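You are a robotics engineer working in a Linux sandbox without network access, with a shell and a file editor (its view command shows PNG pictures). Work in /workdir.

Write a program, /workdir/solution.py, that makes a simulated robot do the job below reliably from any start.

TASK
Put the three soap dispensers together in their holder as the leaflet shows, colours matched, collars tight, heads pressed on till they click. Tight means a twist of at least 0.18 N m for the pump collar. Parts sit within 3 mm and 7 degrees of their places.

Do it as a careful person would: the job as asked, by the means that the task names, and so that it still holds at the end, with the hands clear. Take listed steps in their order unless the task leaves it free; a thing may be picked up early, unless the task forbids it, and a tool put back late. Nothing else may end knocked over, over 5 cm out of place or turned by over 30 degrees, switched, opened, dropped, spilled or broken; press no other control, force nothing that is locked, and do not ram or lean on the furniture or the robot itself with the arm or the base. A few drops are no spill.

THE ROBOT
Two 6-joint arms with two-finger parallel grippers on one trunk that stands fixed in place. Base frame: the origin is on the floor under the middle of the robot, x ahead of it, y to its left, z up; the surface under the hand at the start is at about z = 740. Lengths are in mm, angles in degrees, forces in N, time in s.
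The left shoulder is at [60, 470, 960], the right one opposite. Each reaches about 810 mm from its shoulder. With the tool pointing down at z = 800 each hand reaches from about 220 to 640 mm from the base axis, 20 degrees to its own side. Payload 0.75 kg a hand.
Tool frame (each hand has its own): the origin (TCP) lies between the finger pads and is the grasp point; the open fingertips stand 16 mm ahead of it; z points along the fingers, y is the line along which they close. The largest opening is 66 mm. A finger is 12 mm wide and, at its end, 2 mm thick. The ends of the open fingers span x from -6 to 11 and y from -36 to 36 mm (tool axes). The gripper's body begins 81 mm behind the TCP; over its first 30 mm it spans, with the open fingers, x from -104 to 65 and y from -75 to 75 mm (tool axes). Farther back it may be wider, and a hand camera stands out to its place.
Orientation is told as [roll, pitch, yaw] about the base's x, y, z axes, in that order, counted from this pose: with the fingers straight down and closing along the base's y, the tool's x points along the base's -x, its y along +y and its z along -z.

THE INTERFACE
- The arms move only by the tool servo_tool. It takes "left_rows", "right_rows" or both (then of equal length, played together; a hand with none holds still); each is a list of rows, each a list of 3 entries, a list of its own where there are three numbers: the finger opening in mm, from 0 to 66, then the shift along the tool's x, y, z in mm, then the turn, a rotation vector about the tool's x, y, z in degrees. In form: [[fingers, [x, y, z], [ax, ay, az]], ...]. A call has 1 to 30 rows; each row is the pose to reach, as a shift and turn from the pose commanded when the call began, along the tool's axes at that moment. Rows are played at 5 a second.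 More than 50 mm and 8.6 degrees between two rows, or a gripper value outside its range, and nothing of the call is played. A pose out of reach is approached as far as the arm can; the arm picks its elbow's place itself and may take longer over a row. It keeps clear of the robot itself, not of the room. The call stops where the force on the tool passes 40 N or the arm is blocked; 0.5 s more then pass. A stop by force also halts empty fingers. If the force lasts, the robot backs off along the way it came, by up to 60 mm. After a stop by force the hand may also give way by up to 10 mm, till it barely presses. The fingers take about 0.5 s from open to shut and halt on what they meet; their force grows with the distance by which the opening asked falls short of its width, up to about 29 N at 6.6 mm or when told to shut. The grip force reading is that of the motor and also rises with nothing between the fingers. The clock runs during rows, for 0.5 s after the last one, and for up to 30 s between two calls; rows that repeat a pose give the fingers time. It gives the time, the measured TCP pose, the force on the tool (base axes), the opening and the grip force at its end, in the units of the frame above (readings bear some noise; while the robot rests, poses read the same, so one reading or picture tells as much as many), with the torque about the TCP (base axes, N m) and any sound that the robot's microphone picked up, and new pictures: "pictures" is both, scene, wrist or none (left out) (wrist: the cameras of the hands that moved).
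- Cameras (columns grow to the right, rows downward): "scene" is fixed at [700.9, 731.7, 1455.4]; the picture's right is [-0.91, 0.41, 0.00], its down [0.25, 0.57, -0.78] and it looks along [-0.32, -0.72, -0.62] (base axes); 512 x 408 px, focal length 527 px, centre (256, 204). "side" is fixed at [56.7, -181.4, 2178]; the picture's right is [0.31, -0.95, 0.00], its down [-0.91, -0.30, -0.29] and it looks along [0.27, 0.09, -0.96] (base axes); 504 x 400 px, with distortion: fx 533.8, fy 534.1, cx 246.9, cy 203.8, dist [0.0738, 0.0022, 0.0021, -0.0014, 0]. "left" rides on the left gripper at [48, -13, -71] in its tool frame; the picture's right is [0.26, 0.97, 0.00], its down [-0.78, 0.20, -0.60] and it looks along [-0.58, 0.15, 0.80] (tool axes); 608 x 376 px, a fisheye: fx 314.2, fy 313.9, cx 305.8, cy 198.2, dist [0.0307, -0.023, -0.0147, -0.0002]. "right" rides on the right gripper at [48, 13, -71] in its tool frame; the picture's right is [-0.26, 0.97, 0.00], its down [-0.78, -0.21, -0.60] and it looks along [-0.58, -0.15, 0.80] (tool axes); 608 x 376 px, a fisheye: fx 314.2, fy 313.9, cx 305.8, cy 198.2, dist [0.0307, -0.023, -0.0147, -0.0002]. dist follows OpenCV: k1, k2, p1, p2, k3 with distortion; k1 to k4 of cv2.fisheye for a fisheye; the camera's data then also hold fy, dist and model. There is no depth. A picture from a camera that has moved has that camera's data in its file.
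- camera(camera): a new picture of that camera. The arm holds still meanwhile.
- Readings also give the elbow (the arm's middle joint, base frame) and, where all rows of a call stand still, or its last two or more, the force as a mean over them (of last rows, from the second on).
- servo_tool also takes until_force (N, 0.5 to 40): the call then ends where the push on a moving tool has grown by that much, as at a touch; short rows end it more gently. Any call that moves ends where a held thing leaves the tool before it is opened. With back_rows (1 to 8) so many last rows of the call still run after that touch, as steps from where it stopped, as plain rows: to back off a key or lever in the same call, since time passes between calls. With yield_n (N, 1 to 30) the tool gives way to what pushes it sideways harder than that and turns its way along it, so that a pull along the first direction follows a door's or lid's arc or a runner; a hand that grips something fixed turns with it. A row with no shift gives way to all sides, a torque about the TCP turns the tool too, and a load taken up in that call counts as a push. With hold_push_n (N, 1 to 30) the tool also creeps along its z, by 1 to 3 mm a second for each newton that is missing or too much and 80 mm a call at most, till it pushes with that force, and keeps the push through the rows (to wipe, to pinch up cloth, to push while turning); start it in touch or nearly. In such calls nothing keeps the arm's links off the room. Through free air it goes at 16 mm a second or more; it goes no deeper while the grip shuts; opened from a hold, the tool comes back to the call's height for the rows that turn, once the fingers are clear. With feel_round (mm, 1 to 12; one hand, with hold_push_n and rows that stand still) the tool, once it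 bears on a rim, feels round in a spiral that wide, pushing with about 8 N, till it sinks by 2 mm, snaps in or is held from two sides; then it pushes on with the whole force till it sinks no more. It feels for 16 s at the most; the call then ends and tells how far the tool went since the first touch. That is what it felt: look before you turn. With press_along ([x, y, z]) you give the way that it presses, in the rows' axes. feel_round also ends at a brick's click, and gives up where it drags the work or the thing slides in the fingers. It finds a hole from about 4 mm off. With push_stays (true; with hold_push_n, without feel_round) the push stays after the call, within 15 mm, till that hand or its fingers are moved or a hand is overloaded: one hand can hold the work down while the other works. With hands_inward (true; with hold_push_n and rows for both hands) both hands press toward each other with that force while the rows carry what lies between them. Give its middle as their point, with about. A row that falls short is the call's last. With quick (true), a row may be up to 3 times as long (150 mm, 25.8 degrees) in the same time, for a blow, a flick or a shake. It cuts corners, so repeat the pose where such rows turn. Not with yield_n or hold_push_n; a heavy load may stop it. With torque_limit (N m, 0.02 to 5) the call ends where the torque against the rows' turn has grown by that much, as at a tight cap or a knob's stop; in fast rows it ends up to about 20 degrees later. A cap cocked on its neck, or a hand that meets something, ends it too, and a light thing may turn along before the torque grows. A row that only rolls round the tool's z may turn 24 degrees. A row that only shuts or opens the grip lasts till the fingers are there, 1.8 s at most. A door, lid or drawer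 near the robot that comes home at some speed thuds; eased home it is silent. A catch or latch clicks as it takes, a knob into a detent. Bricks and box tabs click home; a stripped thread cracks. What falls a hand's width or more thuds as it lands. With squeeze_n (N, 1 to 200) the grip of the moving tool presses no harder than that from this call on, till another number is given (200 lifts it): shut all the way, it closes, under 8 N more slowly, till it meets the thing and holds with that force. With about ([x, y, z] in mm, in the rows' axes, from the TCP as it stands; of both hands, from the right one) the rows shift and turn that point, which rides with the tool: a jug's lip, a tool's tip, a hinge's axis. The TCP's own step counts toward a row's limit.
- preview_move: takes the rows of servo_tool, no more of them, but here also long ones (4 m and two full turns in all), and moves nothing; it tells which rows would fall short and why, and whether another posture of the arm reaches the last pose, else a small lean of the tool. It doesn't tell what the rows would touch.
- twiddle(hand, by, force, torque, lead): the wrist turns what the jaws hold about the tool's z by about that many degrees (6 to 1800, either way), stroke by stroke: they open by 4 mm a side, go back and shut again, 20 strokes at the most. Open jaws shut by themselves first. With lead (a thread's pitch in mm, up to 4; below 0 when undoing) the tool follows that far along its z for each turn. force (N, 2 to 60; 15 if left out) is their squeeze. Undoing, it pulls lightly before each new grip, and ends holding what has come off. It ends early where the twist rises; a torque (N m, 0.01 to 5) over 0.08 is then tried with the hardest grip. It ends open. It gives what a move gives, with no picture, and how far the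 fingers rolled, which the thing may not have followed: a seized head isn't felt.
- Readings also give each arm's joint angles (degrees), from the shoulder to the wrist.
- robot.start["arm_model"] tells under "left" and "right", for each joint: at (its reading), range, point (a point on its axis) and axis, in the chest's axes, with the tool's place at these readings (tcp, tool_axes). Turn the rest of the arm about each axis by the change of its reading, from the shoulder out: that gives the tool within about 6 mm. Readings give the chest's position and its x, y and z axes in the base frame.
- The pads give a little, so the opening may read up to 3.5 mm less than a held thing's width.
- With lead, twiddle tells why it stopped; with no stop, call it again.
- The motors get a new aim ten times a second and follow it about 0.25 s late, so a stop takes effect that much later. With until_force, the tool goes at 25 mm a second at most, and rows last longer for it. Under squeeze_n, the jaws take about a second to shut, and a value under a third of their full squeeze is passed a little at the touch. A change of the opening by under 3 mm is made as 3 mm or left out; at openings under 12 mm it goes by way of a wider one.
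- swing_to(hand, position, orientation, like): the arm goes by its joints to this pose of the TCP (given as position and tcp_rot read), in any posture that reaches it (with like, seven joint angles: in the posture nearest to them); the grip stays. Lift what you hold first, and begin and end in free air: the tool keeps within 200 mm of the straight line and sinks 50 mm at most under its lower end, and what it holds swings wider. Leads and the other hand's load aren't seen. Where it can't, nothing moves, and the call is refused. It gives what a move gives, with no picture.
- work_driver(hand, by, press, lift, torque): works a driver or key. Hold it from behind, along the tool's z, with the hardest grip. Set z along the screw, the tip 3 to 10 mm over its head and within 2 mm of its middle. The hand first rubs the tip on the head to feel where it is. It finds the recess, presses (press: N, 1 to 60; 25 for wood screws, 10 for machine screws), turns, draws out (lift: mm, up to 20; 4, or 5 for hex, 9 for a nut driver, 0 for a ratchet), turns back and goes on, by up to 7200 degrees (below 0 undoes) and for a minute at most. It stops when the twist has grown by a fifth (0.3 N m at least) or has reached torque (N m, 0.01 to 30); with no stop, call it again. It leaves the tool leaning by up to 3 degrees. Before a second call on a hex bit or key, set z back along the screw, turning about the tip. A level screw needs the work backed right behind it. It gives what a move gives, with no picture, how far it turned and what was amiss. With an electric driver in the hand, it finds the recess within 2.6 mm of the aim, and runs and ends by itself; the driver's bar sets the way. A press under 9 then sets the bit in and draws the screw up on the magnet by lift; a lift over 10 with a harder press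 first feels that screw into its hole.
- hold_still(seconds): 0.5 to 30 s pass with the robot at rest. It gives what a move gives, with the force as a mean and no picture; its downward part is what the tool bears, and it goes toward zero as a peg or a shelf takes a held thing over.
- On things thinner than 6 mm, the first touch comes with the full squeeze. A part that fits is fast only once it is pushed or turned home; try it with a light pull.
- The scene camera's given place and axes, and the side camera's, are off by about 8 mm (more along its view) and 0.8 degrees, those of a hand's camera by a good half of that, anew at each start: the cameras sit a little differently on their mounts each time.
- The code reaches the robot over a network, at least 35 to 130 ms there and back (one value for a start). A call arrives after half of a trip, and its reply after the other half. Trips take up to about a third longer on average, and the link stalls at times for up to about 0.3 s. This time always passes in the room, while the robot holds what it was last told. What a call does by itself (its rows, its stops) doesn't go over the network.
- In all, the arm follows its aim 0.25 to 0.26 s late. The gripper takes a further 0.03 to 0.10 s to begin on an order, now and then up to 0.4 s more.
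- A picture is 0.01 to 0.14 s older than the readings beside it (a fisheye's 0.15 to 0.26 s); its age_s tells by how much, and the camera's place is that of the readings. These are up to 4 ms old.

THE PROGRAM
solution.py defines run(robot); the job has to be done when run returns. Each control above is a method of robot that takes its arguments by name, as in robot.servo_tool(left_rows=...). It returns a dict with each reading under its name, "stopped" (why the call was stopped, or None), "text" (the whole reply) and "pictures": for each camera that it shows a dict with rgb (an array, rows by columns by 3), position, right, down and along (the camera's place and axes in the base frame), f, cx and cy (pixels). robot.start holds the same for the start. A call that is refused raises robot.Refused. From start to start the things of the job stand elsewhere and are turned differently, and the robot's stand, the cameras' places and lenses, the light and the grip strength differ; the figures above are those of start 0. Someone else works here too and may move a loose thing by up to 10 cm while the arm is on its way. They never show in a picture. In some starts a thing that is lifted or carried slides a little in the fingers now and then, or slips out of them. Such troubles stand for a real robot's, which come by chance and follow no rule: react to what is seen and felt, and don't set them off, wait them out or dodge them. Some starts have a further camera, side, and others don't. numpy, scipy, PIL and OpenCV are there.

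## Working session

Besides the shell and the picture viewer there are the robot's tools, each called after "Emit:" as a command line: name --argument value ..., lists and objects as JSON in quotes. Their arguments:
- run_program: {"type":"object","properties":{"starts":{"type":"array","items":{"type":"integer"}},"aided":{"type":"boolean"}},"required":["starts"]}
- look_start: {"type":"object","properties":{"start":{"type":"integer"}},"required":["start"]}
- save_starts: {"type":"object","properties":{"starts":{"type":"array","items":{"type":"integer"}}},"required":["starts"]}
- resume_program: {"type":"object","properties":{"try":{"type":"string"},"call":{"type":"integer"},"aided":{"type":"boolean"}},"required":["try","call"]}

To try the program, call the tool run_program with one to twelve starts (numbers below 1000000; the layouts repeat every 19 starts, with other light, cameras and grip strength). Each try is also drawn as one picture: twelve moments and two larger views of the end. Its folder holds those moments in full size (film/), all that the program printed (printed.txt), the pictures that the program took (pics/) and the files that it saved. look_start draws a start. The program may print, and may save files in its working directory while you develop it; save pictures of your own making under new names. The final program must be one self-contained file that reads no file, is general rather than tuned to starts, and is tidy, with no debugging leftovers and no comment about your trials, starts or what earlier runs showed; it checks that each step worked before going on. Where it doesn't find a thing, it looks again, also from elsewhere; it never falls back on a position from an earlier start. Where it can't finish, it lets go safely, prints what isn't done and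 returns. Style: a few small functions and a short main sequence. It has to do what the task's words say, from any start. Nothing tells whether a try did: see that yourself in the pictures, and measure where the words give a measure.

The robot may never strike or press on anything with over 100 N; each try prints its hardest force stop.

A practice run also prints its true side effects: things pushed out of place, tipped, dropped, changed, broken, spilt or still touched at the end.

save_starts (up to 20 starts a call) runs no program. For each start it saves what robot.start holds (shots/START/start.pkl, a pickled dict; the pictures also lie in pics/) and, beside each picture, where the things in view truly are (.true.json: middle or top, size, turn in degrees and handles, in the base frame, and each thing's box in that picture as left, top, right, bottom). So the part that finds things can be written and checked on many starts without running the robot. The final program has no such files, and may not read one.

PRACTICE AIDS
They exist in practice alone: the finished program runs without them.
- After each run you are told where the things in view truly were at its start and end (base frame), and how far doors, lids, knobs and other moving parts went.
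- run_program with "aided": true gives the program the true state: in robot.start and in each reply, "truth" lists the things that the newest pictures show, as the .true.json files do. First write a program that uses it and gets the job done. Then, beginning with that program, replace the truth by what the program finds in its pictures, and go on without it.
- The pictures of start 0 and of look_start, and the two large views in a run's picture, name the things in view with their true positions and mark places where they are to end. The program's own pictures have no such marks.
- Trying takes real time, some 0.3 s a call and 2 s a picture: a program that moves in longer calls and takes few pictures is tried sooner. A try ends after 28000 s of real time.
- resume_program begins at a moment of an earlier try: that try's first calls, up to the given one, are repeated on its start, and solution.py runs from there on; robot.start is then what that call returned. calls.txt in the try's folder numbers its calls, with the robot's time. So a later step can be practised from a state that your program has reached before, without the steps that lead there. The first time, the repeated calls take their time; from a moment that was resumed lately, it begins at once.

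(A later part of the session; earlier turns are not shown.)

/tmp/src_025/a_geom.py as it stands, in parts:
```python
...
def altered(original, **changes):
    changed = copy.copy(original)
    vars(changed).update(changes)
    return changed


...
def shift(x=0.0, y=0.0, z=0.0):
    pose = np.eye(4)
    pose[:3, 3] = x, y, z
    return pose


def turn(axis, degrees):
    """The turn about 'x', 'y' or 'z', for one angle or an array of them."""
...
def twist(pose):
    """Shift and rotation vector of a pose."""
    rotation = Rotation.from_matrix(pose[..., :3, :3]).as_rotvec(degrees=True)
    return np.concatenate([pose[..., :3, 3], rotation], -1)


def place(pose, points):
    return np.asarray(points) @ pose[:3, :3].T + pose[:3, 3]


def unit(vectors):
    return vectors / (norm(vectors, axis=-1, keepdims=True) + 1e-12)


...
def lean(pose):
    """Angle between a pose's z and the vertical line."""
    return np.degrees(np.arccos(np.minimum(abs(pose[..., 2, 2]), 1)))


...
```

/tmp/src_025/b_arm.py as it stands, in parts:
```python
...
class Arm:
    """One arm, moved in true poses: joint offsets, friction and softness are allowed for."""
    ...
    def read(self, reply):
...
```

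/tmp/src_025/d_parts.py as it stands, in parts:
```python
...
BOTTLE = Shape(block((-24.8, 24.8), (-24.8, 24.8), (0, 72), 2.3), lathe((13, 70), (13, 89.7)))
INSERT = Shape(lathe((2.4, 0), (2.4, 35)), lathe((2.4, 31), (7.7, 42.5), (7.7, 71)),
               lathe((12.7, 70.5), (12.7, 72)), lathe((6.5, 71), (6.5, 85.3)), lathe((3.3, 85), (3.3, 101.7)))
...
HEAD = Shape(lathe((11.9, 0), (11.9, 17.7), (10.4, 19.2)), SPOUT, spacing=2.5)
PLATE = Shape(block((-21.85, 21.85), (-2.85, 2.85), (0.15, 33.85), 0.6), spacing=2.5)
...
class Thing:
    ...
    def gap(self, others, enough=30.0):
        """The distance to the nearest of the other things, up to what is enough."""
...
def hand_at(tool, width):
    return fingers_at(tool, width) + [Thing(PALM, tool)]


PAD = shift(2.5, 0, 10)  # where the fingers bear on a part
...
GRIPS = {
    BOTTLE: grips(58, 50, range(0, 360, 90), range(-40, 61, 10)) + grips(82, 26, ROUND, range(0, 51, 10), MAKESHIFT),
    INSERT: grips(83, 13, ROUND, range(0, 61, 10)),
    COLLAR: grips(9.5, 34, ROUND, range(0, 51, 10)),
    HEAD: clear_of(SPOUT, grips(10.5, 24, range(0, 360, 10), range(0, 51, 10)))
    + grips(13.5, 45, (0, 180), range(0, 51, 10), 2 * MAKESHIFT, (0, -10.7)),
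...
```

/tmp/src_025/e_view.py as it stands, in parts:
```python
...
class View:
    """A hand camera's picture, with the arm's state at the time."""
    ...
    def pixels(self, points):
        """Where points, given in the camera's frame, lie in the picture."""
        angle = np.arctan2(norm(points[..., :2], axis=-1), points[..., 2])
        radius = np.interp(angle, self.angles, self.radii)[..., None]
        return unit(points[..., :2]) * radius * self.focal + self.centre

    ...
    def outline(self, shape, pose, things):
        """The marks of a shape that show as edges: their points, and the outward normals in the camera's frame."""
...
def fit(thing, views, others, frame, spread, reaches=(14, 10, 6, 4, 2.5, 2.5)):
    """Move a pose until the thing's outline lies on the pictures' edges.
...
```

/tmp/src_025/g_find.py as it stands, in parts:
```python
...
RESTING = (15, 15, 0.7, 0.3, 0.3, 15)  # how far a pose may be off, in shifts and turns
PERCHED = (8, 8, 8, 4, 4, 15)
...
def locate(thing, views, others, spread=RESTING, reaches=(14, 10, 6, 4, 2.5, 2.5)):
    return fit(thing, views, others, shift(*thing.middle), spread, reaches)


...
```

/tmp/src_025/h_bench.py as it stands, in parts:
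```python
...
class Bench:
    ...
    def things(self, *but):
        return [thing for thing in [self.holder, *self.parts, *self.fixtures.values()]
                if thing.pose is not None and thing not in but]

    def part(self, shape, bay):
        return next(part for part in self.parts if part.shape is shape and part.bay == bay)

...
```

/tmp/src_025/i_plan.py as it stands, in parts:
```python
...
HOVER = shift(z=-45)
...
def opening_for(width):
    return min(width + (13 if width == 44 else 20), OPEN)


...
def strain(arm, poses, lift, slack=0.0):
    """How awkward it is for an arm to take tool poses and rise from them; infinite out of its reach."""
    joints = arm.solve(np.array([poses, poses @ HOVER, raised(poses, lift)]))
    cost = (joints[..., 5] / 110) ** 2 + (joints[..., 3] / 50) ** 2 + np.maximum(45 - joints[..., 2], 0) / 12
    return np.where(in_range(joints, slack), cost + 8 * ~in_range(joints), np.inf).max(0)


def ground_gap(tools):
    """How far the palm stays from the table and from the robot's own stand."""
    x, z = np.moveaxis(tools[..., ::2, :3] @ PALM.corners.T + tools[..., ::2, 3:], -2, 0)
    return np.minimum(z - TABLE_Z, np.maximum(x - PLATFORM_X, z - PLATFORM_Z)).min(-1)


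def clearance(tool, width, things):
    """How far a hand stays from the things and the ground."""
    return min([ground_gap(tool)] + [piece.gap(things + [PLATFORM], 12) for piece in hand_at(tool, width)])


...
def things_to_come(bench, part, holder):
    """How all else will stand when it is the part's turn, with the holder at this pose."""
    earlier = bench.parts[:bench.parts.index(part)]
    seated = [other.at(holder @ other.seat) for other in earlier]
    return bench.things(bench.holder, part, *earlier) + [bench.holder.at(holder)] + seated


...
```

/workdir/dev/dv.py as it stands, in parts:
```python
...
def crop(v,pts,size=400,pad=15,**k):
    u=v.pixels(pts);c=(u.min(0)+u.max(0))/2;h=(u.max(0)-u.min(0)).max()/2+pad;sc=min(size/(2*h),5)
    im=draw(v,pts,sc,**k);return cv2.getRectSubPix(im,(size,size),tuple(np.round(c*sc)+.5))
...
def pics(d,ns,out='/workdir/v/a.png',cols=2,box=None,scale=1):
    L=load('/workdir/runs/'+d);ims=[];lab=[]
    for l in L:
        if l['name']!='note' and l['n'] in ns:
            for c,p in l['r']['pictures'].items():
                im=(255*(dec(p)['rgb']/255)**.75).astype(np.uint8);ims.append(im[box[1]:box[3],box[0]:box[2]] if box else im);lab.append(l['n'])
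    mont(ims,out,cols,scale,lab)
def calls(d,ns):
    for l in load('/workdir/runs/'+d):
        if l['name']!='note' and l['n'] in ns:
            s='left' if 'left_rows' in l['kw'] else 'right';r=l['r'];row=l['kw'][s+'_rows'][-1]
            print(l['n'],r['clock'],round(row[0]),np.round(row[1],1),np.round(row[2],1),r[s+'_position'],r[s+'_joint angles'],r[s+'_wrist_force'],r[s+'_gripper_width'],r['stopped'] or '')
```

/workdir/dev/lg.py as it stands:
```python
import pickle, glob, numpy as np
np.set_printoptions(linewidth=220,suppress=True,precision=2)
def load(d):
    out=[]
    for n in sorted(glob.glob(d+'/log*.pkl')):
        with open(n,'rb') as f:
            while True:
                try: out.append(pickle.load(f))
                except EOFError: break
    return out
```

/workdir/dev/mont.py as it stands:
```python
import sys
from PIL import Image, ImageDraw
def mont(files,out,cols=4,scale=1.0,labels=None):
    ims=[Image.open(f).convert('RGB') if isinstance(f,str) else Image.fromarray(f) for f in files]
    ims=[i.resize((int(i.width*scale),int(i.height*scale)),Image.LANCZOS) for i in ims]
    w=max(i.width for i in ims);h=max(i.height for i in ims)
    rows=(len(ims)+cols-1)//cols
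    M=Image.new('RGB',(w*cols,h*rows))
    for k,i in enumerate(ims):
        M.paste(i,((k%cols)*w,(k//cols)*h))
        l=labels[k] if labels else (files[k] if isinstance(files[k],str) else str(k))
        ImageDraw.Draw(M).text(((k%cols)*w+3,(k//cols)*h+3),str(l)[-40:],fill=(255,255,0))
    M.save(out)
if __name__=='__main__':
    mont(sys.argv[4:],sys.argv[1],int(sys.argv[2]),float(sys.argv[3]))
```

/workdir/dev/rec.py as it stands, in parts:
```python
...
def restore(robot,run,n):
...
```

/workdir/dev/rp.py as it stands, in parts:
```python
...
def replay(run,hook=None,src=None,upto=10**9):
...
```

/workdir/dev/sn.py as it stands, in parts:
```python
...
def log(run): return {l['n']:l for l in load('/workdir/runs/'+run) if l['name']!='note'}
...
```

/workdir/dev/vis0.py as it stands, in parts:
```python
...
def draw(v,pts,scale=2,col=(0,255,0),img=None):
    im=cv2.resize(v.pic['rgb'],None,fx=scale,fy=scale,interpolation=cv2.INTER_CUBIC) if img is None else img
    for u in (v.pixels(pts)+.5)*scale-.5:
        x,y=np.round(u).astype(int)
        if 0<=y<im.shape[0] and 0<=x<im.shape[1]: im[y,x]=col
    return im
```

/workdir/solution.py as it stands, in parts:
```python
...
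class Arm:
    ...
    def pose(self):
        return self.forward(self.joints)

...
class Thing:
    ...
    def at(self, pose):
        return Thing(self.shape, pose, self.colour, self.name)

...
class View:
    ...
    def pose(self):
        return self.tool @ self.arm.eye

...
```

```bash
cd /workdir && cat dev/sn.py dev/dv.py | cut -c1-260
```

```text
"""exec: snapshot helpers. B,V=at(run,snap,[calls]) gives the bench at the snapshot and views at these calls"""
exec(open('/workdir/dev/dv.py').read())
exec(open('/workdir/dev/rec.py').read())
REC=NS(n=0,clock=0);np.set_printoptions(precision=2,suppress=True,linewidth=200)
say=lambda *a:0
@functools.lru_cache(2)
def log(run): return {l['n']:l for l in load('/workdir/runs/'+run) if l['name']!='note'}
def snaps(run): return sorted(int(f.split('snap')[-1][:-4]) for f in glob.glob(f'/workdir/runs/{run}/snap*.pkl'))
def at(run,n,ns):
    B=restore(None,run,n);V=[]
    for k in ns:
        r=log(run)[k]['r']
        for a in B.arms:
            if a.side in r.get('pictures',{}): v=mkview(a,r);v.n=k;v.truth=r.get('truth');V.append(v)
    return B,V
def show(items,scale=1,cols=2,out='/workdir/v/a.png',box=None):
    ims=[]
    for v,things in items:
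        im=draw(v,np.zeros((0,3)),scale)
        for t,c in zip(things,itertools.cycle([(255,0,255),(0,255,255),(255,255,0)])): im=draw(v,place(inv(v.pose)@t.pose,v.outline(t.shape,t.pose,[])[0]),scale,c,im)
        ims.append(im if box is None else im[int(box[1]*scale):int(box[3]*scale),int(box[0]*scale):int(box[2]*scale)])
    mont(ims,out,cols,1,[v.n for v,_ in items])
import sys,pickle,glob,types,os; sys.path.insert(0,'/workdir/dev')
from mont import mont
from lg import load
for f in sorted(glob.glob('/workdir/src/*.py')): exec(compile(open(f).read(),f,'exec'))
NS=types.SimpleNamespace
CAL={(0,'left'):([0.5,-0.2,0,-2.4,-0.4,-1.7],[-4.3,-4.7,4.9,-0.1,0.4,0.3]),(0,'right'):([-0.9,-0.1,0.3,0.5,1.5,-2.7],[-2.2,1.1,0.7,-0.1,0.2,0.1]),
(2,'left'):([-0.2,0,-0.2,0.1,0.2,-4.1],[-1.4,2.7,1,-0.2,-0.3,-0.3]),(2,'right'):([-0.3,0,-0.1,1,0.4,-0.7],[1.5,-0.6,8.2,0.4,0.6,0.3]),
(9,'left'):([0.6,-0.4,-0.1,-1.5,1.2,-3.6],[-0.8,-2.6,-3.1,-0.3,-0.1,-0.1]),(9,'right'):([-0.4,-0.1,-0.2,3.1,-0.8,-2.8],[-2.6,3.3,5,-0.1,0.1,0.1])}
def mkarm(s,side):
    A=Arm(NS(start=pickle.load(open(f'/workdir/shots/{s}/start.pkl','rb'))),side)
    if (s,side) in CAL: A.offsets=np.array(CAL[s,side][0]);A.eye=A.nominal_eye@from_twist(CAL[s,side][1])
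    return A
def dec(p): return p if p['rgb'].ndim==3 else dict(p,rgb=cv2.imdecode(p['rgb'],1))
def mkview(A,r): A.read(r);return View(A,dec(r['pictures'][A.side]))
def logviews(d,upto=10**9):
    L=load(d);st=dict(L[0]['r']);st['pictures']={k:dec(p) for k,p in st['pictures'].items()};AR={s:Arm(NS(start=st),s) for s in ('left','right')};V=[]
    for l in L:
        if l['name']=='note' or l['n']>upto: continue
        for s,A in AR.items():
            if s+'_position' in l['r']: A.read(l['r'])
            if s in l['r'].get('pictures',{}): v=View(A,dec(l['r']['pictures'][s]));v.n=l['n'];v.truth=l['r'].get('truth');V.append(v)
    return L,AR,V
def draw(v,pts,scale=2,col=(0,255,0),img=None,gamma=.7):
    im=(255*(np.clip(cv2.resize(v.rgb,None,fx=scale,fy=scale,interpolation=cv2.INTER_CUBIC),0,255)/255)**gamma).astype(np.uint8) if img is None else img
    for u in (v.pixels(pts)+.5)*scale-.5:
        x,y=np.round(u).astype(int)
        if 0<=y<im.shape[0] and 0<=x<im.shape[1]: im[y:y+1+(scale>2),x:x+1+(scale>2)]=col
    return im
def crop(v,pts,size=400,pad=15,**k):
    u=v.pixels(pts);c=(u.min(0)+u.max(0))/2;h=(u.max(0)-u.min(0)).max()/2+pad;sc=min(size/(2*h),5)
    im=draw(v,pts,sc,**k);return cv2.getRectSubPix(im,(size,size),tuple(np.round(c*sc)+.5))
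def fitdims(make,D,sig,obs,nposes,psig,reaches=(8,5,3,3)):
    """obs: (view,colour,posefn(x)->pose,pose index,others,variant)"""
    D0=np.array(D,float);x=np.r_[D0,np.zeros(6*nposes)];n=len(D0)
    def model(x,vis):
        sh={k:make(x[:n],k) for k in {o[5] for o in obs}};out=[]
        for v,c,pf,i,oth,k in obs:
            P=pf(x[n+6*i:n+6*i+6]);p,nn=v.outline(sh[k],P,oth if vis else []);out.append((unit(place(inv(v.pose)@P,p)),nn))
        return out
    for reach in reaches:
        E=[]
        for (p,nn),o in zip(model(x,1),obs):
            m=o[0].edges(o[1],p,nn,reach);ok=~np.isnan(m);E.append((unit(p+nn*m[:,None]/314)[ok],nn[ok]))
        def res(x):
            r=[]
            for (p,nn),(e,en) in zip(model(x,0),E):
                j=(norm(e[:,None]-p,axis=2)+(en@nn.T<.7)).argmin(1);r.append((e*nn[j]).sum(1)*314)
            return np.concatenate(r)
        for _ in range(2):
            r=res(x);w=1/np.sqrt(1+(r/(reach/4))**2);J=np.array([(res(x+.02*e)-r)/.02 for e in np.eye(len(x))]).T;w*=abs(J).max(1)<25;J*=w[:,None]
            Pm=np.diag(4/np.r_[np.broadcast_to(sig,n),np.tile(psig,nposes)]**2);x=x-np.linalg.solve(J.T@J+Pm,J.T@(r*w)+Pm@(x-np.r_[D0,np.zeros(6*nposes)]))
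    print(x[:n],'res',np.median(abs(r)).round(2),len(r));print(x[n:].reshape(-1,6))
    return x,model(x,1)
def pics(d,ns,out='/workdir/v/a.png',cols=2,box=None,scale=1):
    L=load('/workdir/runs/'+d);ims=[];lab=[]
    for l in L:
        if l['name']!='note' and l['n'] in ns:
            for c,p in l['r']['pictures'].items():
                im=(255*(dec(p)['rgb']/255)**.75).astype(np.uint8);ims.append(im[box[1]:box[3],box[0]:box[2]] if box else im);lab.append(l['n'])
    mont(ims,out,cols,scale,lab)
def calls(d,ns):
    for l in load('/workdir/runs/'+d):
        if l['name']!='note' and l['n'] in ns:
            s='left' if 'left_rows' in l['kw'] else 'right';r=l['r'];row=l['kw'][s+'_rows'][-1]
            print(l['n'],r['clock'],round(row[0]),np.round(row[1],1),np.round(row[2],1),r[s+'_position'],r[s+'_joint angles'],r[s+'_wrist_force'],r[s+'_gripper_width'],r['stopped'] or '')
```

```bash
cd /workdir && python - <<'E'
exec(open('dev/sn.py').read())
calls('025_start37',[440,441,442,443,444,445,446,452,455,458,461,464,470,471,472,473,474])
pics('025_start37',[430,443,445,474,476,428])
for n in (443,445,474):
    print(n,[(t['centre'],t['tilt']) for t in log('025_start37')[n]['r']['truth'] if 'insert' in t['name']], log('025_start37')[n]['r'].get('heard'))
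print([(n,l['r'].get('heard')) for n,l in log('025_start37').items() if l['r'].get('heard') and n<600])
E
```

```text
440 659.3 0 [0. 0. 0.] [0. 0. 0.] [457.2, -333.4, 846.3] [17.7, 22.2, 0.0, 102.3, 3.2, 54.4, 4.7] [1.0, -0.5, 2.2] 11.5 
441 662.2 0 [  -6.     7.9 -105.2] [-0.5 -1.8 -1.4] [456.6, -331.4, 938.2] [17.8, 14.4, 0.0, 94.7, 3.3, 69.6, 4.8] [0.2, 0.1, -3.1] 11.5 
442 666.8 0 [127.7 321.7  -7.6] [ -3.1   4.  -50.2] [266.5, -46.8, 965.8] [62.3, 22.8, 0.0, 76.5, 4.0, 79.7, -0.7] [-1.3, -3.5, 0.0] 11.5 
443 667.5 0 [0. 0. 0.] [0. 0. 0.] [266.5, -46.8, 965.8] [62.3, 22.8, 0.0, 76.5, 4.0, 79.7, -0.7] [-2.2, -2.7, -0.2] 11.5 
444 669.3 0 [ -1.4 -57.7  -3.7] [ 0.6 -0.5  0.7] [315.7, -69.9, 965.7] [55.9, 23.3, 0.0, 75.8, 3.7, 79.5, -6.7] [-4.9, -6.4, -1.2] 11.5 
445 670.0 0 [0. 0. 0.] [0. 0. 0.] [315.7, -69.9, 965.7] [55.9, 23.3, 0.0, 75.8, 3.7, 79.5, -6.7] [-4.8, -5.2, -1.3] 11.5 
446 672.4 0 [-0.1 28.3 28.3] [-0.5 14.3 -0.6] [293.5, -53.1, 943.3] [59.5, 35.0, 0.0, 61.4, 3.1, 95.6, -4.0] [0.9, 1.0, 2.0] 11.5 
452 678.1 0 [-0.4 -0.1  1.5] [ 0. -0.  0.] [294.0, -53.8, 927.5] [59.5, 35.7, 0.0, 63.2, 2.8, 93.4, -3.7] [0.9, 1.9, 1.9] 11.5 
455 680.9 0 [-1.1 -0.3  4.9] [-0. -0.  0.] [293.9, -53.6, 916.2] [59.5, 36.2, 0.0, 64.6, 2.8, 91.4, -3.7] [-0.9, 0.0, 4.2] 11.5 
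458 683.7 0 [-1.1 -0.3  4.9] [ 0. -0.  0.] [294.2, -52.6, 899.6] [59.5, 37.1, 0.0, 66.1, 2.8, 89.0, -3.7] [0.9, 1.5, 1.7] 11.5 
461 686.5 0 [-1.1 -0.3  4.9] [0. 0. 0.] [294.8, -51.9, 889.7] [59.5, 37.5, 0.0, 67.2, 2.8, 87.1, -3.7] [0.0, -0.8, 7.1] 11.5 
464 689.3 0 [-1.  -0.3  4.2] [0. 0. 0.] [294.9, -52.4, 877.0] [59.5, 38.5, 0.0, 68.1, 2.8, 85.5, -3.7] [-0.2, 0.9, 9.8] 11.5 
470 694.9 0 [-0.3 -0.1  1.5] [0. 0. 0.] [297.4, -50.4, 861.5] [59.4, 39.6, 0.0, 69.1, 2.7, 82.7, -3.7] [1.6, 1.8, 9.5] 11.5 
471 696.3 0 [ -2.1  -0.5 -17.3] [-0.  -1.9 -0.3] [297.9, -49.9, 861.4] [59.4, 39.6, 0.0, 69.1, 2.7, 82.4, -3.7] [3.0, 5.8, 1.6] 11.5 
472 697.6 26 [0. 0. 0.] [0. 0. 0.] [297.8, -50.1, 861.4] [59.4, 39.6, 0.0, 69.1, 2.7, 82.5, -3.7] [0.4, 1.0, -0.4] 25.6 
473 699.5 26 [ -2.7   5.5 -47.8] [ 0.1 -0.5 -0.6] [301.1, -42.4, 901.1] [59.5, 39.4, 0.0, 61.6, 2.7, 90.6, -3.6] [0.0, -0.7, -3.3] 25.6 
474 700.3 26 [0. 0. 0.] [0. 0. 0.] [301.1, -42.4, 901.1] [59.5, 39.4, 0.0, 61.6, 2.7, 90.6, -3.6] [-0.5, -0.7, -2.8] 25.6 
443 [([376.0, -78.0, 821.0], 0), ([270.0, -51.0, 918.0], 1), ([454.0, -93.0, 821.0], 0)] None
445 [([376.0, -78.0, 821.0], 0), ([319.0, -74.0, 919.0], 0), ([454.0, -93.0, 821.0], 0)] None
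474 [([376.0, -78.0, 821.0], 0), ([101.0, -133.0, 56.0], 83), ([454.0, -93.0, 821.0], 0)] None
[(472, 'thud, thud')]
```

View /workdir/v/a.png

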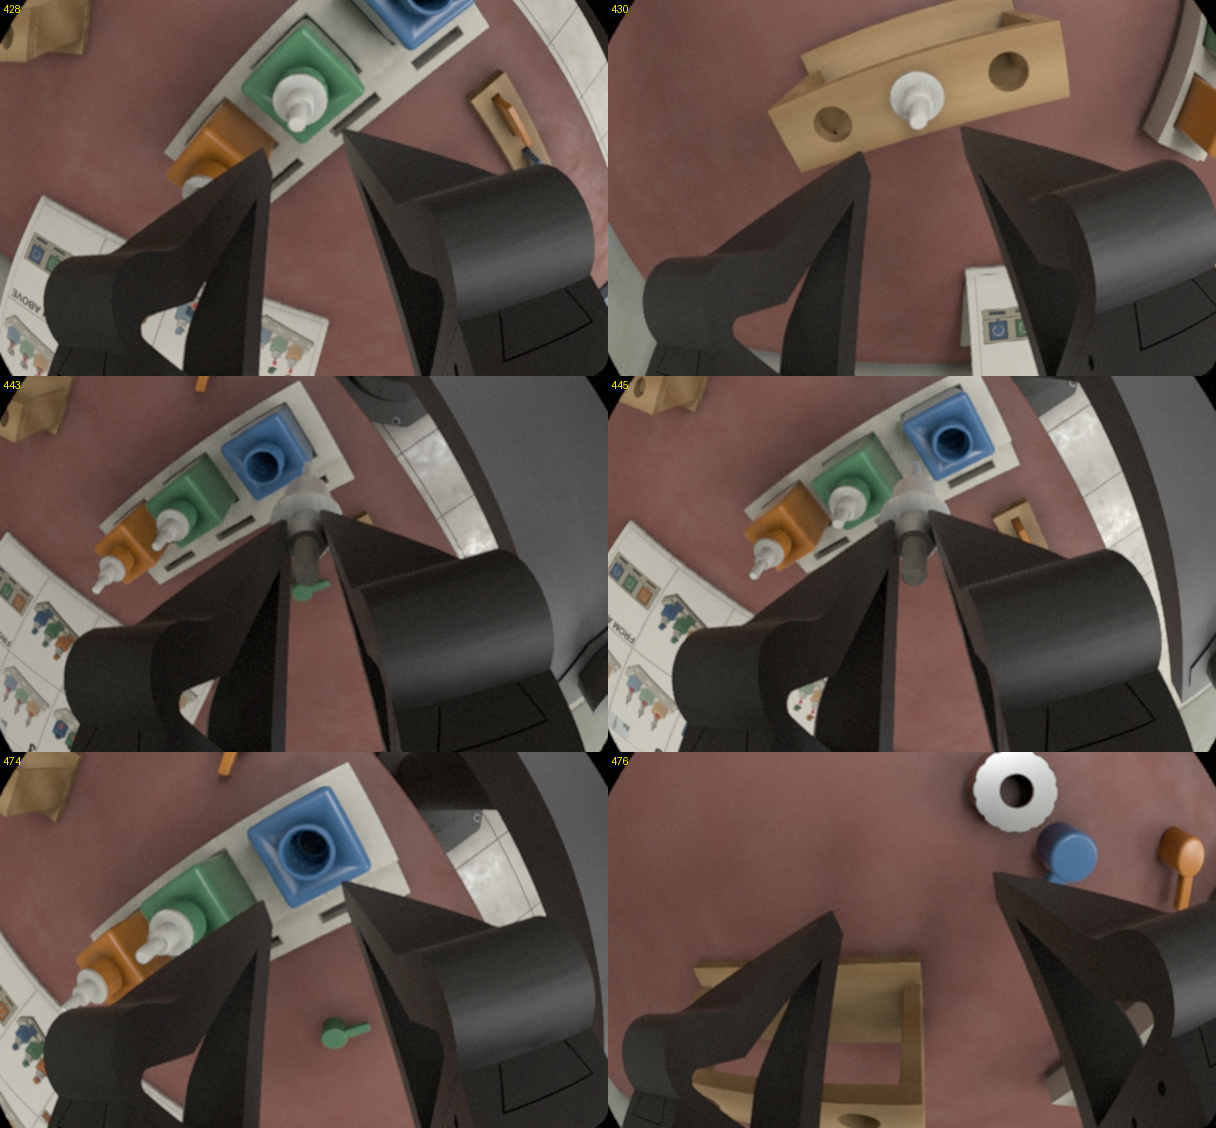

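```bash
cd /workdir && python - <<'E'
exec(open('dev/sn.py').read())
for run,n,bay in (('025_start42',1293,'green'),('025_start51',1374,'blue')):
    B=restore(None,run,n);p=B.part(PLATE,bay);h=B.holder.pose
    print(twist(h),twist(p.pose))
    for q in B.parts:
        if q.done and q.shape in(HEAD,BOTTLE,PLATE): print('  ',q.name,twist(inv(h@q.seat)@q.pose)[[0,1,2,5]])
    for grip,w,c in GRIPS[PLATE]:
        if grip[1,2]>0.2:
            T=h@p.seat@grip
            print(round(lean(grip)),round(c,1),[float(strain(a,T,40).round(1)) for a in B.arms],[round(min(clearance(P,opening_for(w),th) for P in (T,T@HOVER)),1) for th in (B.things(p),things_to_come(B,p,h))],ground_gap(T).round(),[(t.name,round(min(x.gap([t]) for x in hand_at(T,57)),1)) for t in B.things(p) if min(x.gap([t]) for x in hand_at(T,57))<5])
E
```

```text
[370.89 -40.72 739.77  -0.05  -0.13 -77.91] [379.34 138.76 740.26   0.08   0.01  44.32]
   bottle (green) [ 1.38 -0.07 -2.96 88.63]
   bottle (blue) [  0.7   -0.74  -0.69 -89.65]
   bottle (orange) [ 0.58 -0.53 -0.88 88.61]
   pump head (orange) [ 0.48 -0.76 -0.01 -1.4 ]
   pump head (green) [-0.1  -1.18 -0.   -1.96]
   pump head (blue) [ 0.03 -1.24  0.01 -3.23]
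   name plate (orange) [   0.8     1.53    0.   -178.46]
   name plate (blue) [ -0.86   0.41   0.   179.9 ]
15 0.4 [0.4, 0.7] [np.float64(-2.8), np.float64(-2.5)] 57.0 [('pump head (green)', np.float64(-2.8))]
20 0.6 [0.6, 0.8] [np.float64(1.4), np.float64(1.9)] 51.0 [('pump head (green)', np.float64(1.4))]
25 1.0 [1.0, 1.0] [np.float64(6.3), np.float64(6.9)] 45.0 []
30 1.4 [1.5, 1.2] [np.float64(7.2), np.float64(7.2)] 40.0 []
35 2.0 [2.1, 1.4] [np.float64(7.0), np.float64(7.0)] 35.0 []
40 2.6 [2.8, 1.6] [np.float64(6.9), np.float64(6.9)] 32.0 []
45 3.2 [3.6, 1.9] [np.float64(-0.4), np.float64(-0.4)] 29.0 []
50 4.0 [inf, 2.1] [np.float64(-6.8), np.float64(-6.8)] 27.0 []
[373.83 -42.83 740.     0.     0.   -78.94] [318.14 138.29 741.52   0.23  -0.01 -14.5 ]
   bottle (orange) [ -0.02  -2.21  -0.49 179.31]
   bottle (blue) [-0.65 -0.61 -1.59 90.48]
   bottle (green) [-0.22 -1.6  -0.52 89.95]
   pump head (orange) [ 1.09 -3.28  0.21  0.75]
   pump head (green) [ 0.81 -1.25  0.02 -1.56]
   pump head (blue) [ 0.93 -2.33 -0.18 -2.27]
   name plate (orange) [  0.74   0.78   0.09 179.76]
   name plate (green) [ 0.47  0.38 -0.   -0.02]
15 0.4 [0.4, inf] [np.float64(-2.9), np.float64(-2.5)] 76.0 [('pump head (blue)', np.float64(-2.9))]
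20 0.6 [0.7, inf] [np.float64(1.2), np.float64(1.9)] 69.0 [('pump head (blue)', np.float64(1.2))]
25 1.0 [1.2, inf] [np.float64(6.0), np.float64(6.9)] 63.0 []
30 1.4 [2.0, inf] [np.float64(7.2), np.float64(7.2)] 58.0 []
35 2.0 [3.0, inf] [np.float64(7.0), np.float64(7.0)] 53.0 []
40 2.6 [inf, inf] [np.float64(6.9), np.float64(6.9)] 50.0 []
45 3.2 [inf, inf] [np.float64(6.9), np.float64(6.9)] 47.0 []
50 4.0 [inf, inf] [np.float64(6.9), np.float64(6.9)] 38.0 []
```

```bash
cd /workdir && cat dev/lg.py; df -h /tmp /workdir | tail -2; free -g | head -2; cat > dev/replay.py <<'E'
"""python dev/replay.py RUN.. : replays a run's own solution.py on its log and saves the inputs of every recheck / check_grip to ds/RUN.pkl"""
import sys,pickle,os,types,copy;sys.path.insert(0,'/workdir/dev')
from lg import load
import numpy as np,cv2
os.makedirs('/workdir/ds',exist_ok=True)
for run in sys.argv[1:]:
    G={};exec(open(f'/workdir/runs/{run}/solution.py').read(),G)
    L=[l for l in load('/workdir/runs/'+run) if l['name']!='note']
    def dec(r): return dict(r,pictures={c:dict(p,png=p['rgb'],rgb=cv2.imdecode(p['rgb'],1)) for c,p in r.get('pictures',{}).items()})
    class R:
        class Refused(Exception): pass
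        n=0;start=dec(L[0]['r']);truth=[]
        def servo_tool(s,**kw):
            s.n+=1;l=L[s.n];k=[k for k in kw if 'rows' in k][0]
            if k not in l['kw'] or len(l['kw'][k])!=len(kw[k]) or not np.allclose(l['kw'][k][-1][1],kw[k][-1][1],atol=3): raise KeyboardInterrupt
            s.truth=l['r'].get('truth') or s.truth;return dec(l['r'])
    r=R();D=[];names={v:k for k,v in G.items() if isinstance(v,G['Shape'])}
    G.update(Recorder=lambda r:r,say=lambda *a:0,snap=lambda *a:0,tell=lambda *a:0,print=lambda *a:0)
    vi=G['View'].__init__
    def init(s,arm,p):
        g=arm.gains;vi(s,arm,p);s.raw=dict(n=r.n,pic={k:v for k,v in p.items() if k!='rgb'},width=arm.width,gains=g,truth=r.truth,load=[T(t) for t in s.in_hand[2:]],motors=s.motors,side=arm.side)
    G['View'].__init__=init
    T=lambda t:(names.get(t.shape),None if t.pose is None else t.pose.copy(),t.colour,t.name)
    V=lambda v:dict(v.raw,offsets=v.arm.offsets,eye=v.arm.eye,shoulder=v.arm.shoulder)
    rc,cg,fp=G['recheck'],G['check_grip'],G['find_parts']
    def recheck(b,t,views):
        d=dict(run=run,n=r.n,kind=sys._getframe(1).f_code.co_name,thing=T(t),views=[V(v) for v in views],others=[T(o) for o in b.things(t,views[0].arm.load) if o.shape in names],result=None);D.append(d);rc(b,t,views);d['result']=t.pose.copy()
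    def check_grip(a,views):
        d=dict(run=run,n=r.n,kind='grip',thing=T(a.load.at(a.pose@np.linalg.inv(a.grip))),views=[V(v) for v in views],others=[],grip=a.grip,result=None);D.append(d);ok=cg(a,views)
        if ok: d['result']=a.pose@np.linalg.inv(a.grip)
        return ok
    G.update(recheck=recheck,check_grip=check_grip)
    try: G['run'](r)
    except (KeyboardInterrupt,IndexError): pass
    pickle.dump(D,open(f'/workdir/ds/{run}.pkl','wb'));print(run,r.n,len(L),len(D),flush=True)
E
A=$(ls runs | grep 025_); B=$(ls runs | grep 024_); (timeout 570 python dev/replay.py $A > /tmp/m1.txt 2>&1 & timeout 570 python dev/replay.py $B 023_start7 023_start8 023_start18 > /tmp/m2.txt 2>&1; wait); cat /tmp/m1.txt /tmp/m2.txt; du -sh ds
```

```text
import pickle, glob, numpy as np
np.set_printoptions(linewidth=220,suppress=True,precision=2)
def load(d):
    out=[]
    for n in sorted(glob.glob(d+'/log*.pkl')):
        with open(n,'rb') as f:
            while True:
                try: out.append(pickle.load(f))
                except EOFError: break
    return out
/dev/vda        252G  4.3G   77G   6% /
/dev/vda        252G  4.3G   77G   6% /
               total        used        free      shared  buff/cache   available
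Mem:               3           0           2           0           0           3
025_start20 1096 1097 87
025_start22 1175 1176 88
025_start34 1269 1270 95
025_start37 1649 1650 109
025_start38 1098 1099 86
025_start42 2261 2262 168
025_start43 1222 1223 96
025_start49 1136 1137 90
025_start50 1281 1282 104
025_start51 1482 1483 114
025_start52 1298 1299 100
024_start19 1310 1311 81
024_start21 1255 1256 98
024_start23 1062 1063 79
024_start24 1143 1144 88
024_start25 1033 1034 78
024_start30 1301 1302 97
024_start31 1265 1266 91
024_start32 735 736 12
024_start33 1051 1052 81
024_start35 1481 1482 117
023_start7 1081 1082 83
023_start8 1031 1032 82
023_start18 1005 1006 80
648M	ds
```

```bash
cd /workdir && timeout 200 python dev/replay.py 025_start54; cat > dev/ds.py <<'E'
"""exec: the saved checks. for d in entries(kinds,shapes): thing,views,others=case(d)"""
exec(open('/workdir/dev/sn.py').read())
def entries(kinds=None,shapes=None,runs='*'):
    for f in sorted(glob.glob(f'/workdir/ds/{runs}.pkl')):
        for d in pickle.load(open(f,'rb')):
            if (not kinds or d['kind'] in kinds) and (not shapes or d['thing'][0] in shapes): yield d
TH=lambda t:Thing(globals()[t[0]],*t[1:])
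def mkv(v):
    a=Arm.__new__(Arm);a.__dict__.update(motors=v['motors'],width=v['width'],gains=v['gains'],offsets=v['offsets'],eye=v['eye'],shoulder=v['shoulder'],load=None,side=v['side'])
    w=View(a,dict(v['pic'],rgb=cv2.imdecode(v['pic']['png'],1)));w.in_hand+=[TH(t) for t in v['load']];w.n=v['n'];w.truth=v['truth'];return w
def case(d):
    V=[mkv(v) for v in d['views']];t=TH(d['thing'])
    if d['kind']=='grip':
        a=V[-1].arm;a.load,a.grip=t,d['grip'];V=[altered(v,arm=a,motors=a.motors,in_hand=v.in_hand[:2]) for v in V]
    return t,V,[TH(o) for o in d['others']]
def crops(items,size=240,cols=5,out='/workdir/v/a.png',pad=18):
    mont([crop(v,place(inv(v.pose)@t.pose,P if len(P:=v.outline(t.shape,t.pose,o)[0]) else t.shape.corners),size,pad) for v,t,o,_ in items],out,cols,1,[i[3] for i in items])
pc=lambda v:np.percentile(v,[0,2,10,50,90,98,100])
E
cat > /tmp/e1.py <<'E'
exec(open('/workdir/dev/ds.py').read())
import collections
S=collections.defaultdict(list);W=[]
for d in entries(shapes=('INSERT','COLLAR')):
    t,V,O=case(d)
    if d['kind']=='grip': p,s=fit(t,V,[],V[0].arm.pose@PAD,(3,1,3,2,4,4),(20,14,10,6,4,2.5,2.5))
    else: p,s=max((locate(t,V,O,sp) for sp in(RESTING,PERCHED)),key=lambda x:x[1])
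    S[d['thing'][0],d['kind']].append(s)
    if s<.6: W.append((V[-1],t.at(p),O,f"{d['run'][-2:]} {d['n']} {d['kind'][:6]} {s:.2f}"))
for k,v in S.items(): print(k,len(v),pc(v))
print(len(W));crops(W[:30],200,6)
E
python /tmp/e1.py
```

```text
025_start54 1132 1133 83
('INSERT', 'approach') 73 [0.79 0.88 0.97 1.   1.   1.   1.  ]
('INSERT', 'grip') 79 [0.31 0.44 0.57 0.67 0.79 0.81 0.84]
('INSERT', 'put_in') 72 [0.81 0.96 0.97 1.   1.   1.   1.  ]
('COLLAR', 'approach') 92 [0. 0. 1. 1. 1. 1. 1.]
('COLLAR', 'grip') 88 [0.57 0.58 0.65 0.85 0.96 1.   1.  ]
('COLLAR', 'put_in') 72 [0.39 0.53 0.63 0.8  0.98 1.   1.  ]
('COLLAR', 'tighten') 72 [0.34 0.54 0.72 0.82 0.93 0.97 1.  ]
('COLLAR', 'sight_seat') 77 [0.67 0.73 0.78 0.87 0.98 1.   1.  ]
('COLLAR', 'set_down') 16 [0.99 0.99 1.   1.   1.   1.   1.  ]
('INSERT', 'set_down') 1 [1. 1. 1. 1. 1. 1. 1.]
30
```

View /workdir/v/a.png

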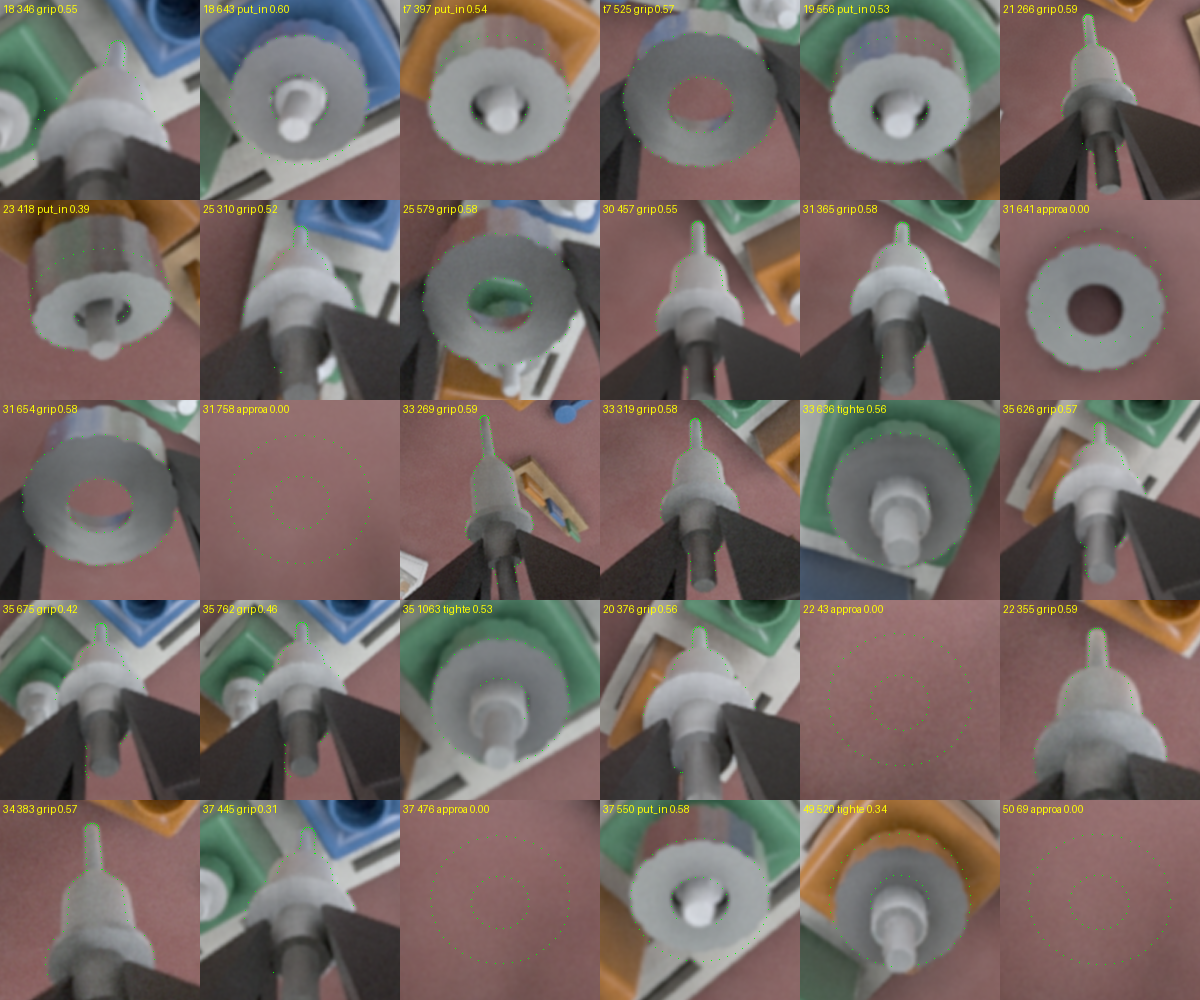

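```bash
cd /workdir && cat > /tmp/e2.py <<'E'
exec(open('/workdir/dev/ds.py').read())
import collections
MODE=None
def edges(self, colour, points, normals, reach):
        steps = np.arange(-reach - 1, reach + 1.1, 0.5)
        rays = unit(points)[:, None] + normals[:, None] * steps[:, None] / self.focal[0]
        rgb = cv2.remap(self.rgb, self.pixels(rays).astype(np.float32), None, cv2.INTER_LINEAR,borderMode=cv2.BORDER_REPLICATE)
        a,b,free,th=MODE
        tone = a*rgb.min(2)-b*rgb.max(2)
        fall, steps = tone[:, :-2] - tone[:, 2:], steps[2:-2]
        if free: fall=np.maximum(fall,-free*fall)
        before, here, after = fall[:, :-2], fall[:, 1:-1], fall[:, 2:]
        peaks = (here >= before) & (here > after) & (here > th) & (tone[:,:-4]>0)
        merit = peaks * np.minimum(here, 5 * th) * np.exp(-(steps / reach) ** 2)
        exact = steps + 0.25 * (before - after) / np.minimum(before - 2 * here + after, -1e-6)
        return np.where(peaks.any(1), exact[np.arange(len(points)), merit.argmax(1)], np.nan)
View.edges=edges
C=[(d['run'],d['n'],case(d)) for d in entries(['grip'],[sys.argv[1]])]
ref={}
for MODE in eval(sys.argv[2]):
    R=[]
    for run,n,(t,V,O) in C:
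        pad=V[0].arm.pose@PAD;held=inv(pad)@t.pose;F=[fit(t.at(pad@shift(x,0,z)@turn('y',sw)@held),V,[],pad,(3,1,3,2,4,4),(20,14,10,6,4,2.5,2.5)) for x,z,sw in [(0,0,0),(0,0,-15),(0,0,15),(-6,0,0),(6,6,0)]]
        p,s=F[0];ref.setdefault((run,n),p)
        wrong=max([q[1] for q in F if norm((q[0]-p)[:3,3])>3]+[0])
        R.append((s,wrong,s-wrong,*twist(inv(pad)@p@inv(held))[:5],*(inv(pad)@(p-ref[run,n]))[:3,3]))
    R=np.array(R);print(MODE,'\n share',pc(R[:,0]),'\n wrong',pc(R[:,1]),'\n margin',pc(R[:,2]),'\n twist',np.median(R[:,3:8],0),R[:,3:8].std(0),'\n vs old',np.median(R[:,8:],0),R[:,8:].std(0),flush=True)
E
M="[(1,0,0,3.5),(1.5,1,0,3.5),(1.5,1,0,2.5),(1.5,1,1,2.5),(1.5,1,.7,2),(2,1.25,1,3.5)]"; (timeout 570 python /tmp/e2.py INSERT "$M" > /tmp/m1.txt 2>&1 & timeout 570 python /tmp/e2.py COLLAR "$M" > /tmp/m2.txt 2>&1; wait); cat /tmp/m1.txt /tmp/m2.txt
```

```text
(1, 0, 0, 3.5) 
 share [0.31 0.44 0.57 0.67 0.79 0.81 0.84] 
 wrong [0.28 0.3  0.35 0.56 0.78 0.82 0.83] 
 margin [-0.33 -0.22 -0.09  0.12  0.29  0.36  0.38] 
 twist [ 0.58  0.16 -0.13 -0.02 -0.27] [0.55 0.34 1.   0.38 0.41] 
 vs old [0. 0. 0.] [0. 0. 0.]
(1.5, 1, 0, 3.5) 
 share [0.28 0.33 0.53 0.69 0.77 0.82 0.84] 
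 wrong [0.25 0.3  0.35 0.58 0.8  0.83 0.84] 
 margin [-0.25 -0.21 -0.08  0.06  0.29  0.38  0.5 ] 
 twist [ 0.46  0.18 -0.02 -0.05 -0.14] [0.53 0.28 0.81 0.48 0.68] 
 vs old [0.03 0.03 0.14] [0.63 0.52 0.67]
(1.5, 1, 0, 2.5) 
 share [0.26 0.39 0.57 0.71 0.78 0.83 0.84] 
 wrong [0.   0.3  0.37 0.54 0.78 0.83 0.85] 
 margin [-0.3  -0.19 -0.05  0.09  0.31  0.41  0.84] 
 twist [ 0.41  0.19  0.02 -0.06 -0.13] [0.52 0.28 0.84 0.56 0.76] 
 vs old [0.02 0.03 0.06] [0.81 0.61 0.74]
(1.5, 1, 1, 2.5) 
 share [0.43 0.51 0.59 0.75 0.8  0.85 0.86] 
 wrong [0.33 0.37 0.4  0.59 0.8  0.83 0.85] 
 margin [-0.28 -0.19 -0.05  0.11  0.33  0.38  0.38] 
 twist [ 0.43  0.19  0.04 -0.03 -0.19] [0.5  0.29 0.88 0.36 0.59] 
 vs old [0.03 0.02 0.06] [0.54 0.39 0.84]
(1.5, 1, 0.7, 2) 
 share [0.49 0.54 0.62 0.75 0.8  0.84 0.86] 
 wrong [0.33 0.36 0.4  0.6  0.82 0.84 0.88] 
 margin [-0.27 -0.21 -0.07  0.11  0.33  0.38  0.45] 
 twist [ 0.44  0.21 -0.04 -0.03 -0.16] [0.48 0.29 0.86 0.38 0.47] 
 vs old [0.02 0.04 0.06] [0.4  0.41 0.72]
(2, 1.25, 1, 3.5) 
 share [0.49 0.54 0.63 0.75 0.8  0.84 0.85] 
 wrong [0.35 0.36 0.41 0.6  0.81 0.87 0.88] 
 margin [-0.29 -0.22 -0.07  0.14  0.33  0.38  0.4 ] 
 twist [ 0.47  0.17  0.13 -0.02 -0.18] [0.48 0.28 0.97 0.36 0.65] 
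 vs old [0.01 0.   0.09] [0.58 0.31 0.78]
(1, 0, 0, 3.5) 
 share [0.57 0.58 0.65 0.85 0.96 1.   1.  ] 
 wrong [0.   0.   0.   0.13 0.24 0.32 0.34] 
 margin [0.3  0.43 0.49 0.72 0.91 0.96 0.97] 
 twist [-0.02  0.07 -0.22  0.03 -0.08] [0.63 0.38 0.63 0.26 0.37] 
 vs old [0. 0. 0.] [0. 0. 0.]
(1.5, 1, 0, 3.5) 
 share [0.57 0.72 0.77 0.88 0.97 1.   1.  ] 
 wrong [0.   0.   0.   0.09 0.24 0.37 0.5 ] 
 margin [0.07 0.42 0.62 0.79 0.92 0.98 0.99] 
 twist [-0.1   0.01 -0.08  0.14 -0.15] [0.61 0.38 0.61 0.29 0.41] 
 vs old [-0.09 -0.06  0.12] [0.15 0.08 0.17]
(1.5, 1, 0, 2.5) 
 share [0.62 0.72 0.79 0.89 0.97 1.   1.  ] 
 wrong [0.   0.   0.   0.13 0.24 0.4  0.43] 
 margin [0.37 0.42 0.59 0.77 0.89 0.95 0.97] 
 twist [-0.08  0.01 -0.09  0.12 -0.14] [0.61 0.38 0.61 0.3  0.39] 
 vs old [-0.08 -0.06  0.11] [0.14 0.08 0.17]
(1.5, 1, 1, 2.5) 
 share [0.78 0.82 0.86 0.92 0.99 1.   1.  ] 
 wrong [0.06 0.08 0.13 0.27 0.4  0.45 0.59] 
 margin [0.37 0.46 0.5  0.65 0.81 0.86 0.9 ] 
 twist [-0.08  0.01 -0.03  0.11 -0.11] [0.6  0.38 0.61 0.29 0.42] 
 vs old [-0.09 -0.04  0.12] [0.17 0.07 0.19]
(1.5, 1, 0.7, 2) 
 share [0.83 0.84 0.87 0.92 0.99 1.   1.  ] 
 wrong [0.06 0.11 0.14 0.29 0.4  0.46 0.62] 
 margin [0.32 0.47 0.54 0.65 0.81 0.84 0.85] 
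 twist [-0.1   0.   -0.05  0.1  -0.12] [0.61 0.38 0.61 0.29 0.4 ] 
 vs old [-0.09 -0.05  0.13] [0.16 0.08 0.18]
(2, 1.25, 1, 3.5) 
 share [0.81 0.82 0.86 0.92 0.99 1.   1.  ] 
 wrong [0.07 0.1  0.13 0.28 0.4  0.46 0.63] 
 margin [0.32 0.47 0.52 0.64 0.81 0.85 0.88] 
 twist [-0.12  0.01 -0.05  0.08 -0.11] [0.6  0.38 0.61 0.29 0.4 ] 
 vs old [-0.08 -0.04  0.13] [0.17 0.08 0.19]
```

```bash
cd /workdir && cat > /tmp/e3.py <<'E'
import sys;sys.argv=['','INSERT','[]']
exec(open('/tmp/e2.py').read().replace("[sys.argv[1]])","[sys.argv[1]],'025_start3*')"))
MODE=(2,1.25,1,3.5);ims=[];lab=[]
for run,n,(t,V,O) in C[:6]:
    pad=V[0].arm.pose@PAD;held=inv(pad)@t.pose
    for x,z,sw in [(0,0,0),(0,0,-15)]:
        p,s=fit(t.at(pad@shift(x,0,z)@turn('y',sw)@held),V,[],pad,(3,1,3,2,4,4),(20,14,10,6,4,2.5,2.5));v=V[-1]
        P,N=v.outline(INSERT,p,[]);S=place(inv(v.pose)@p,P);ok=abs(v.edges('white',S,N,2.5))<1.5
        im=draw(v,S[ok],3);im=draw(v,S[~ok],3,(255,0,0),im);ims.append(im[150:690,780:1060]);lab.append(f'{n} {s:.2f} {twist(inv(pad)@p@inv(held))[[0,2,4]].round()}')
mont(ims,'v/a.png',6,.8,lab)
E
python /tmp/e3.py
```

```text
(no output)
```

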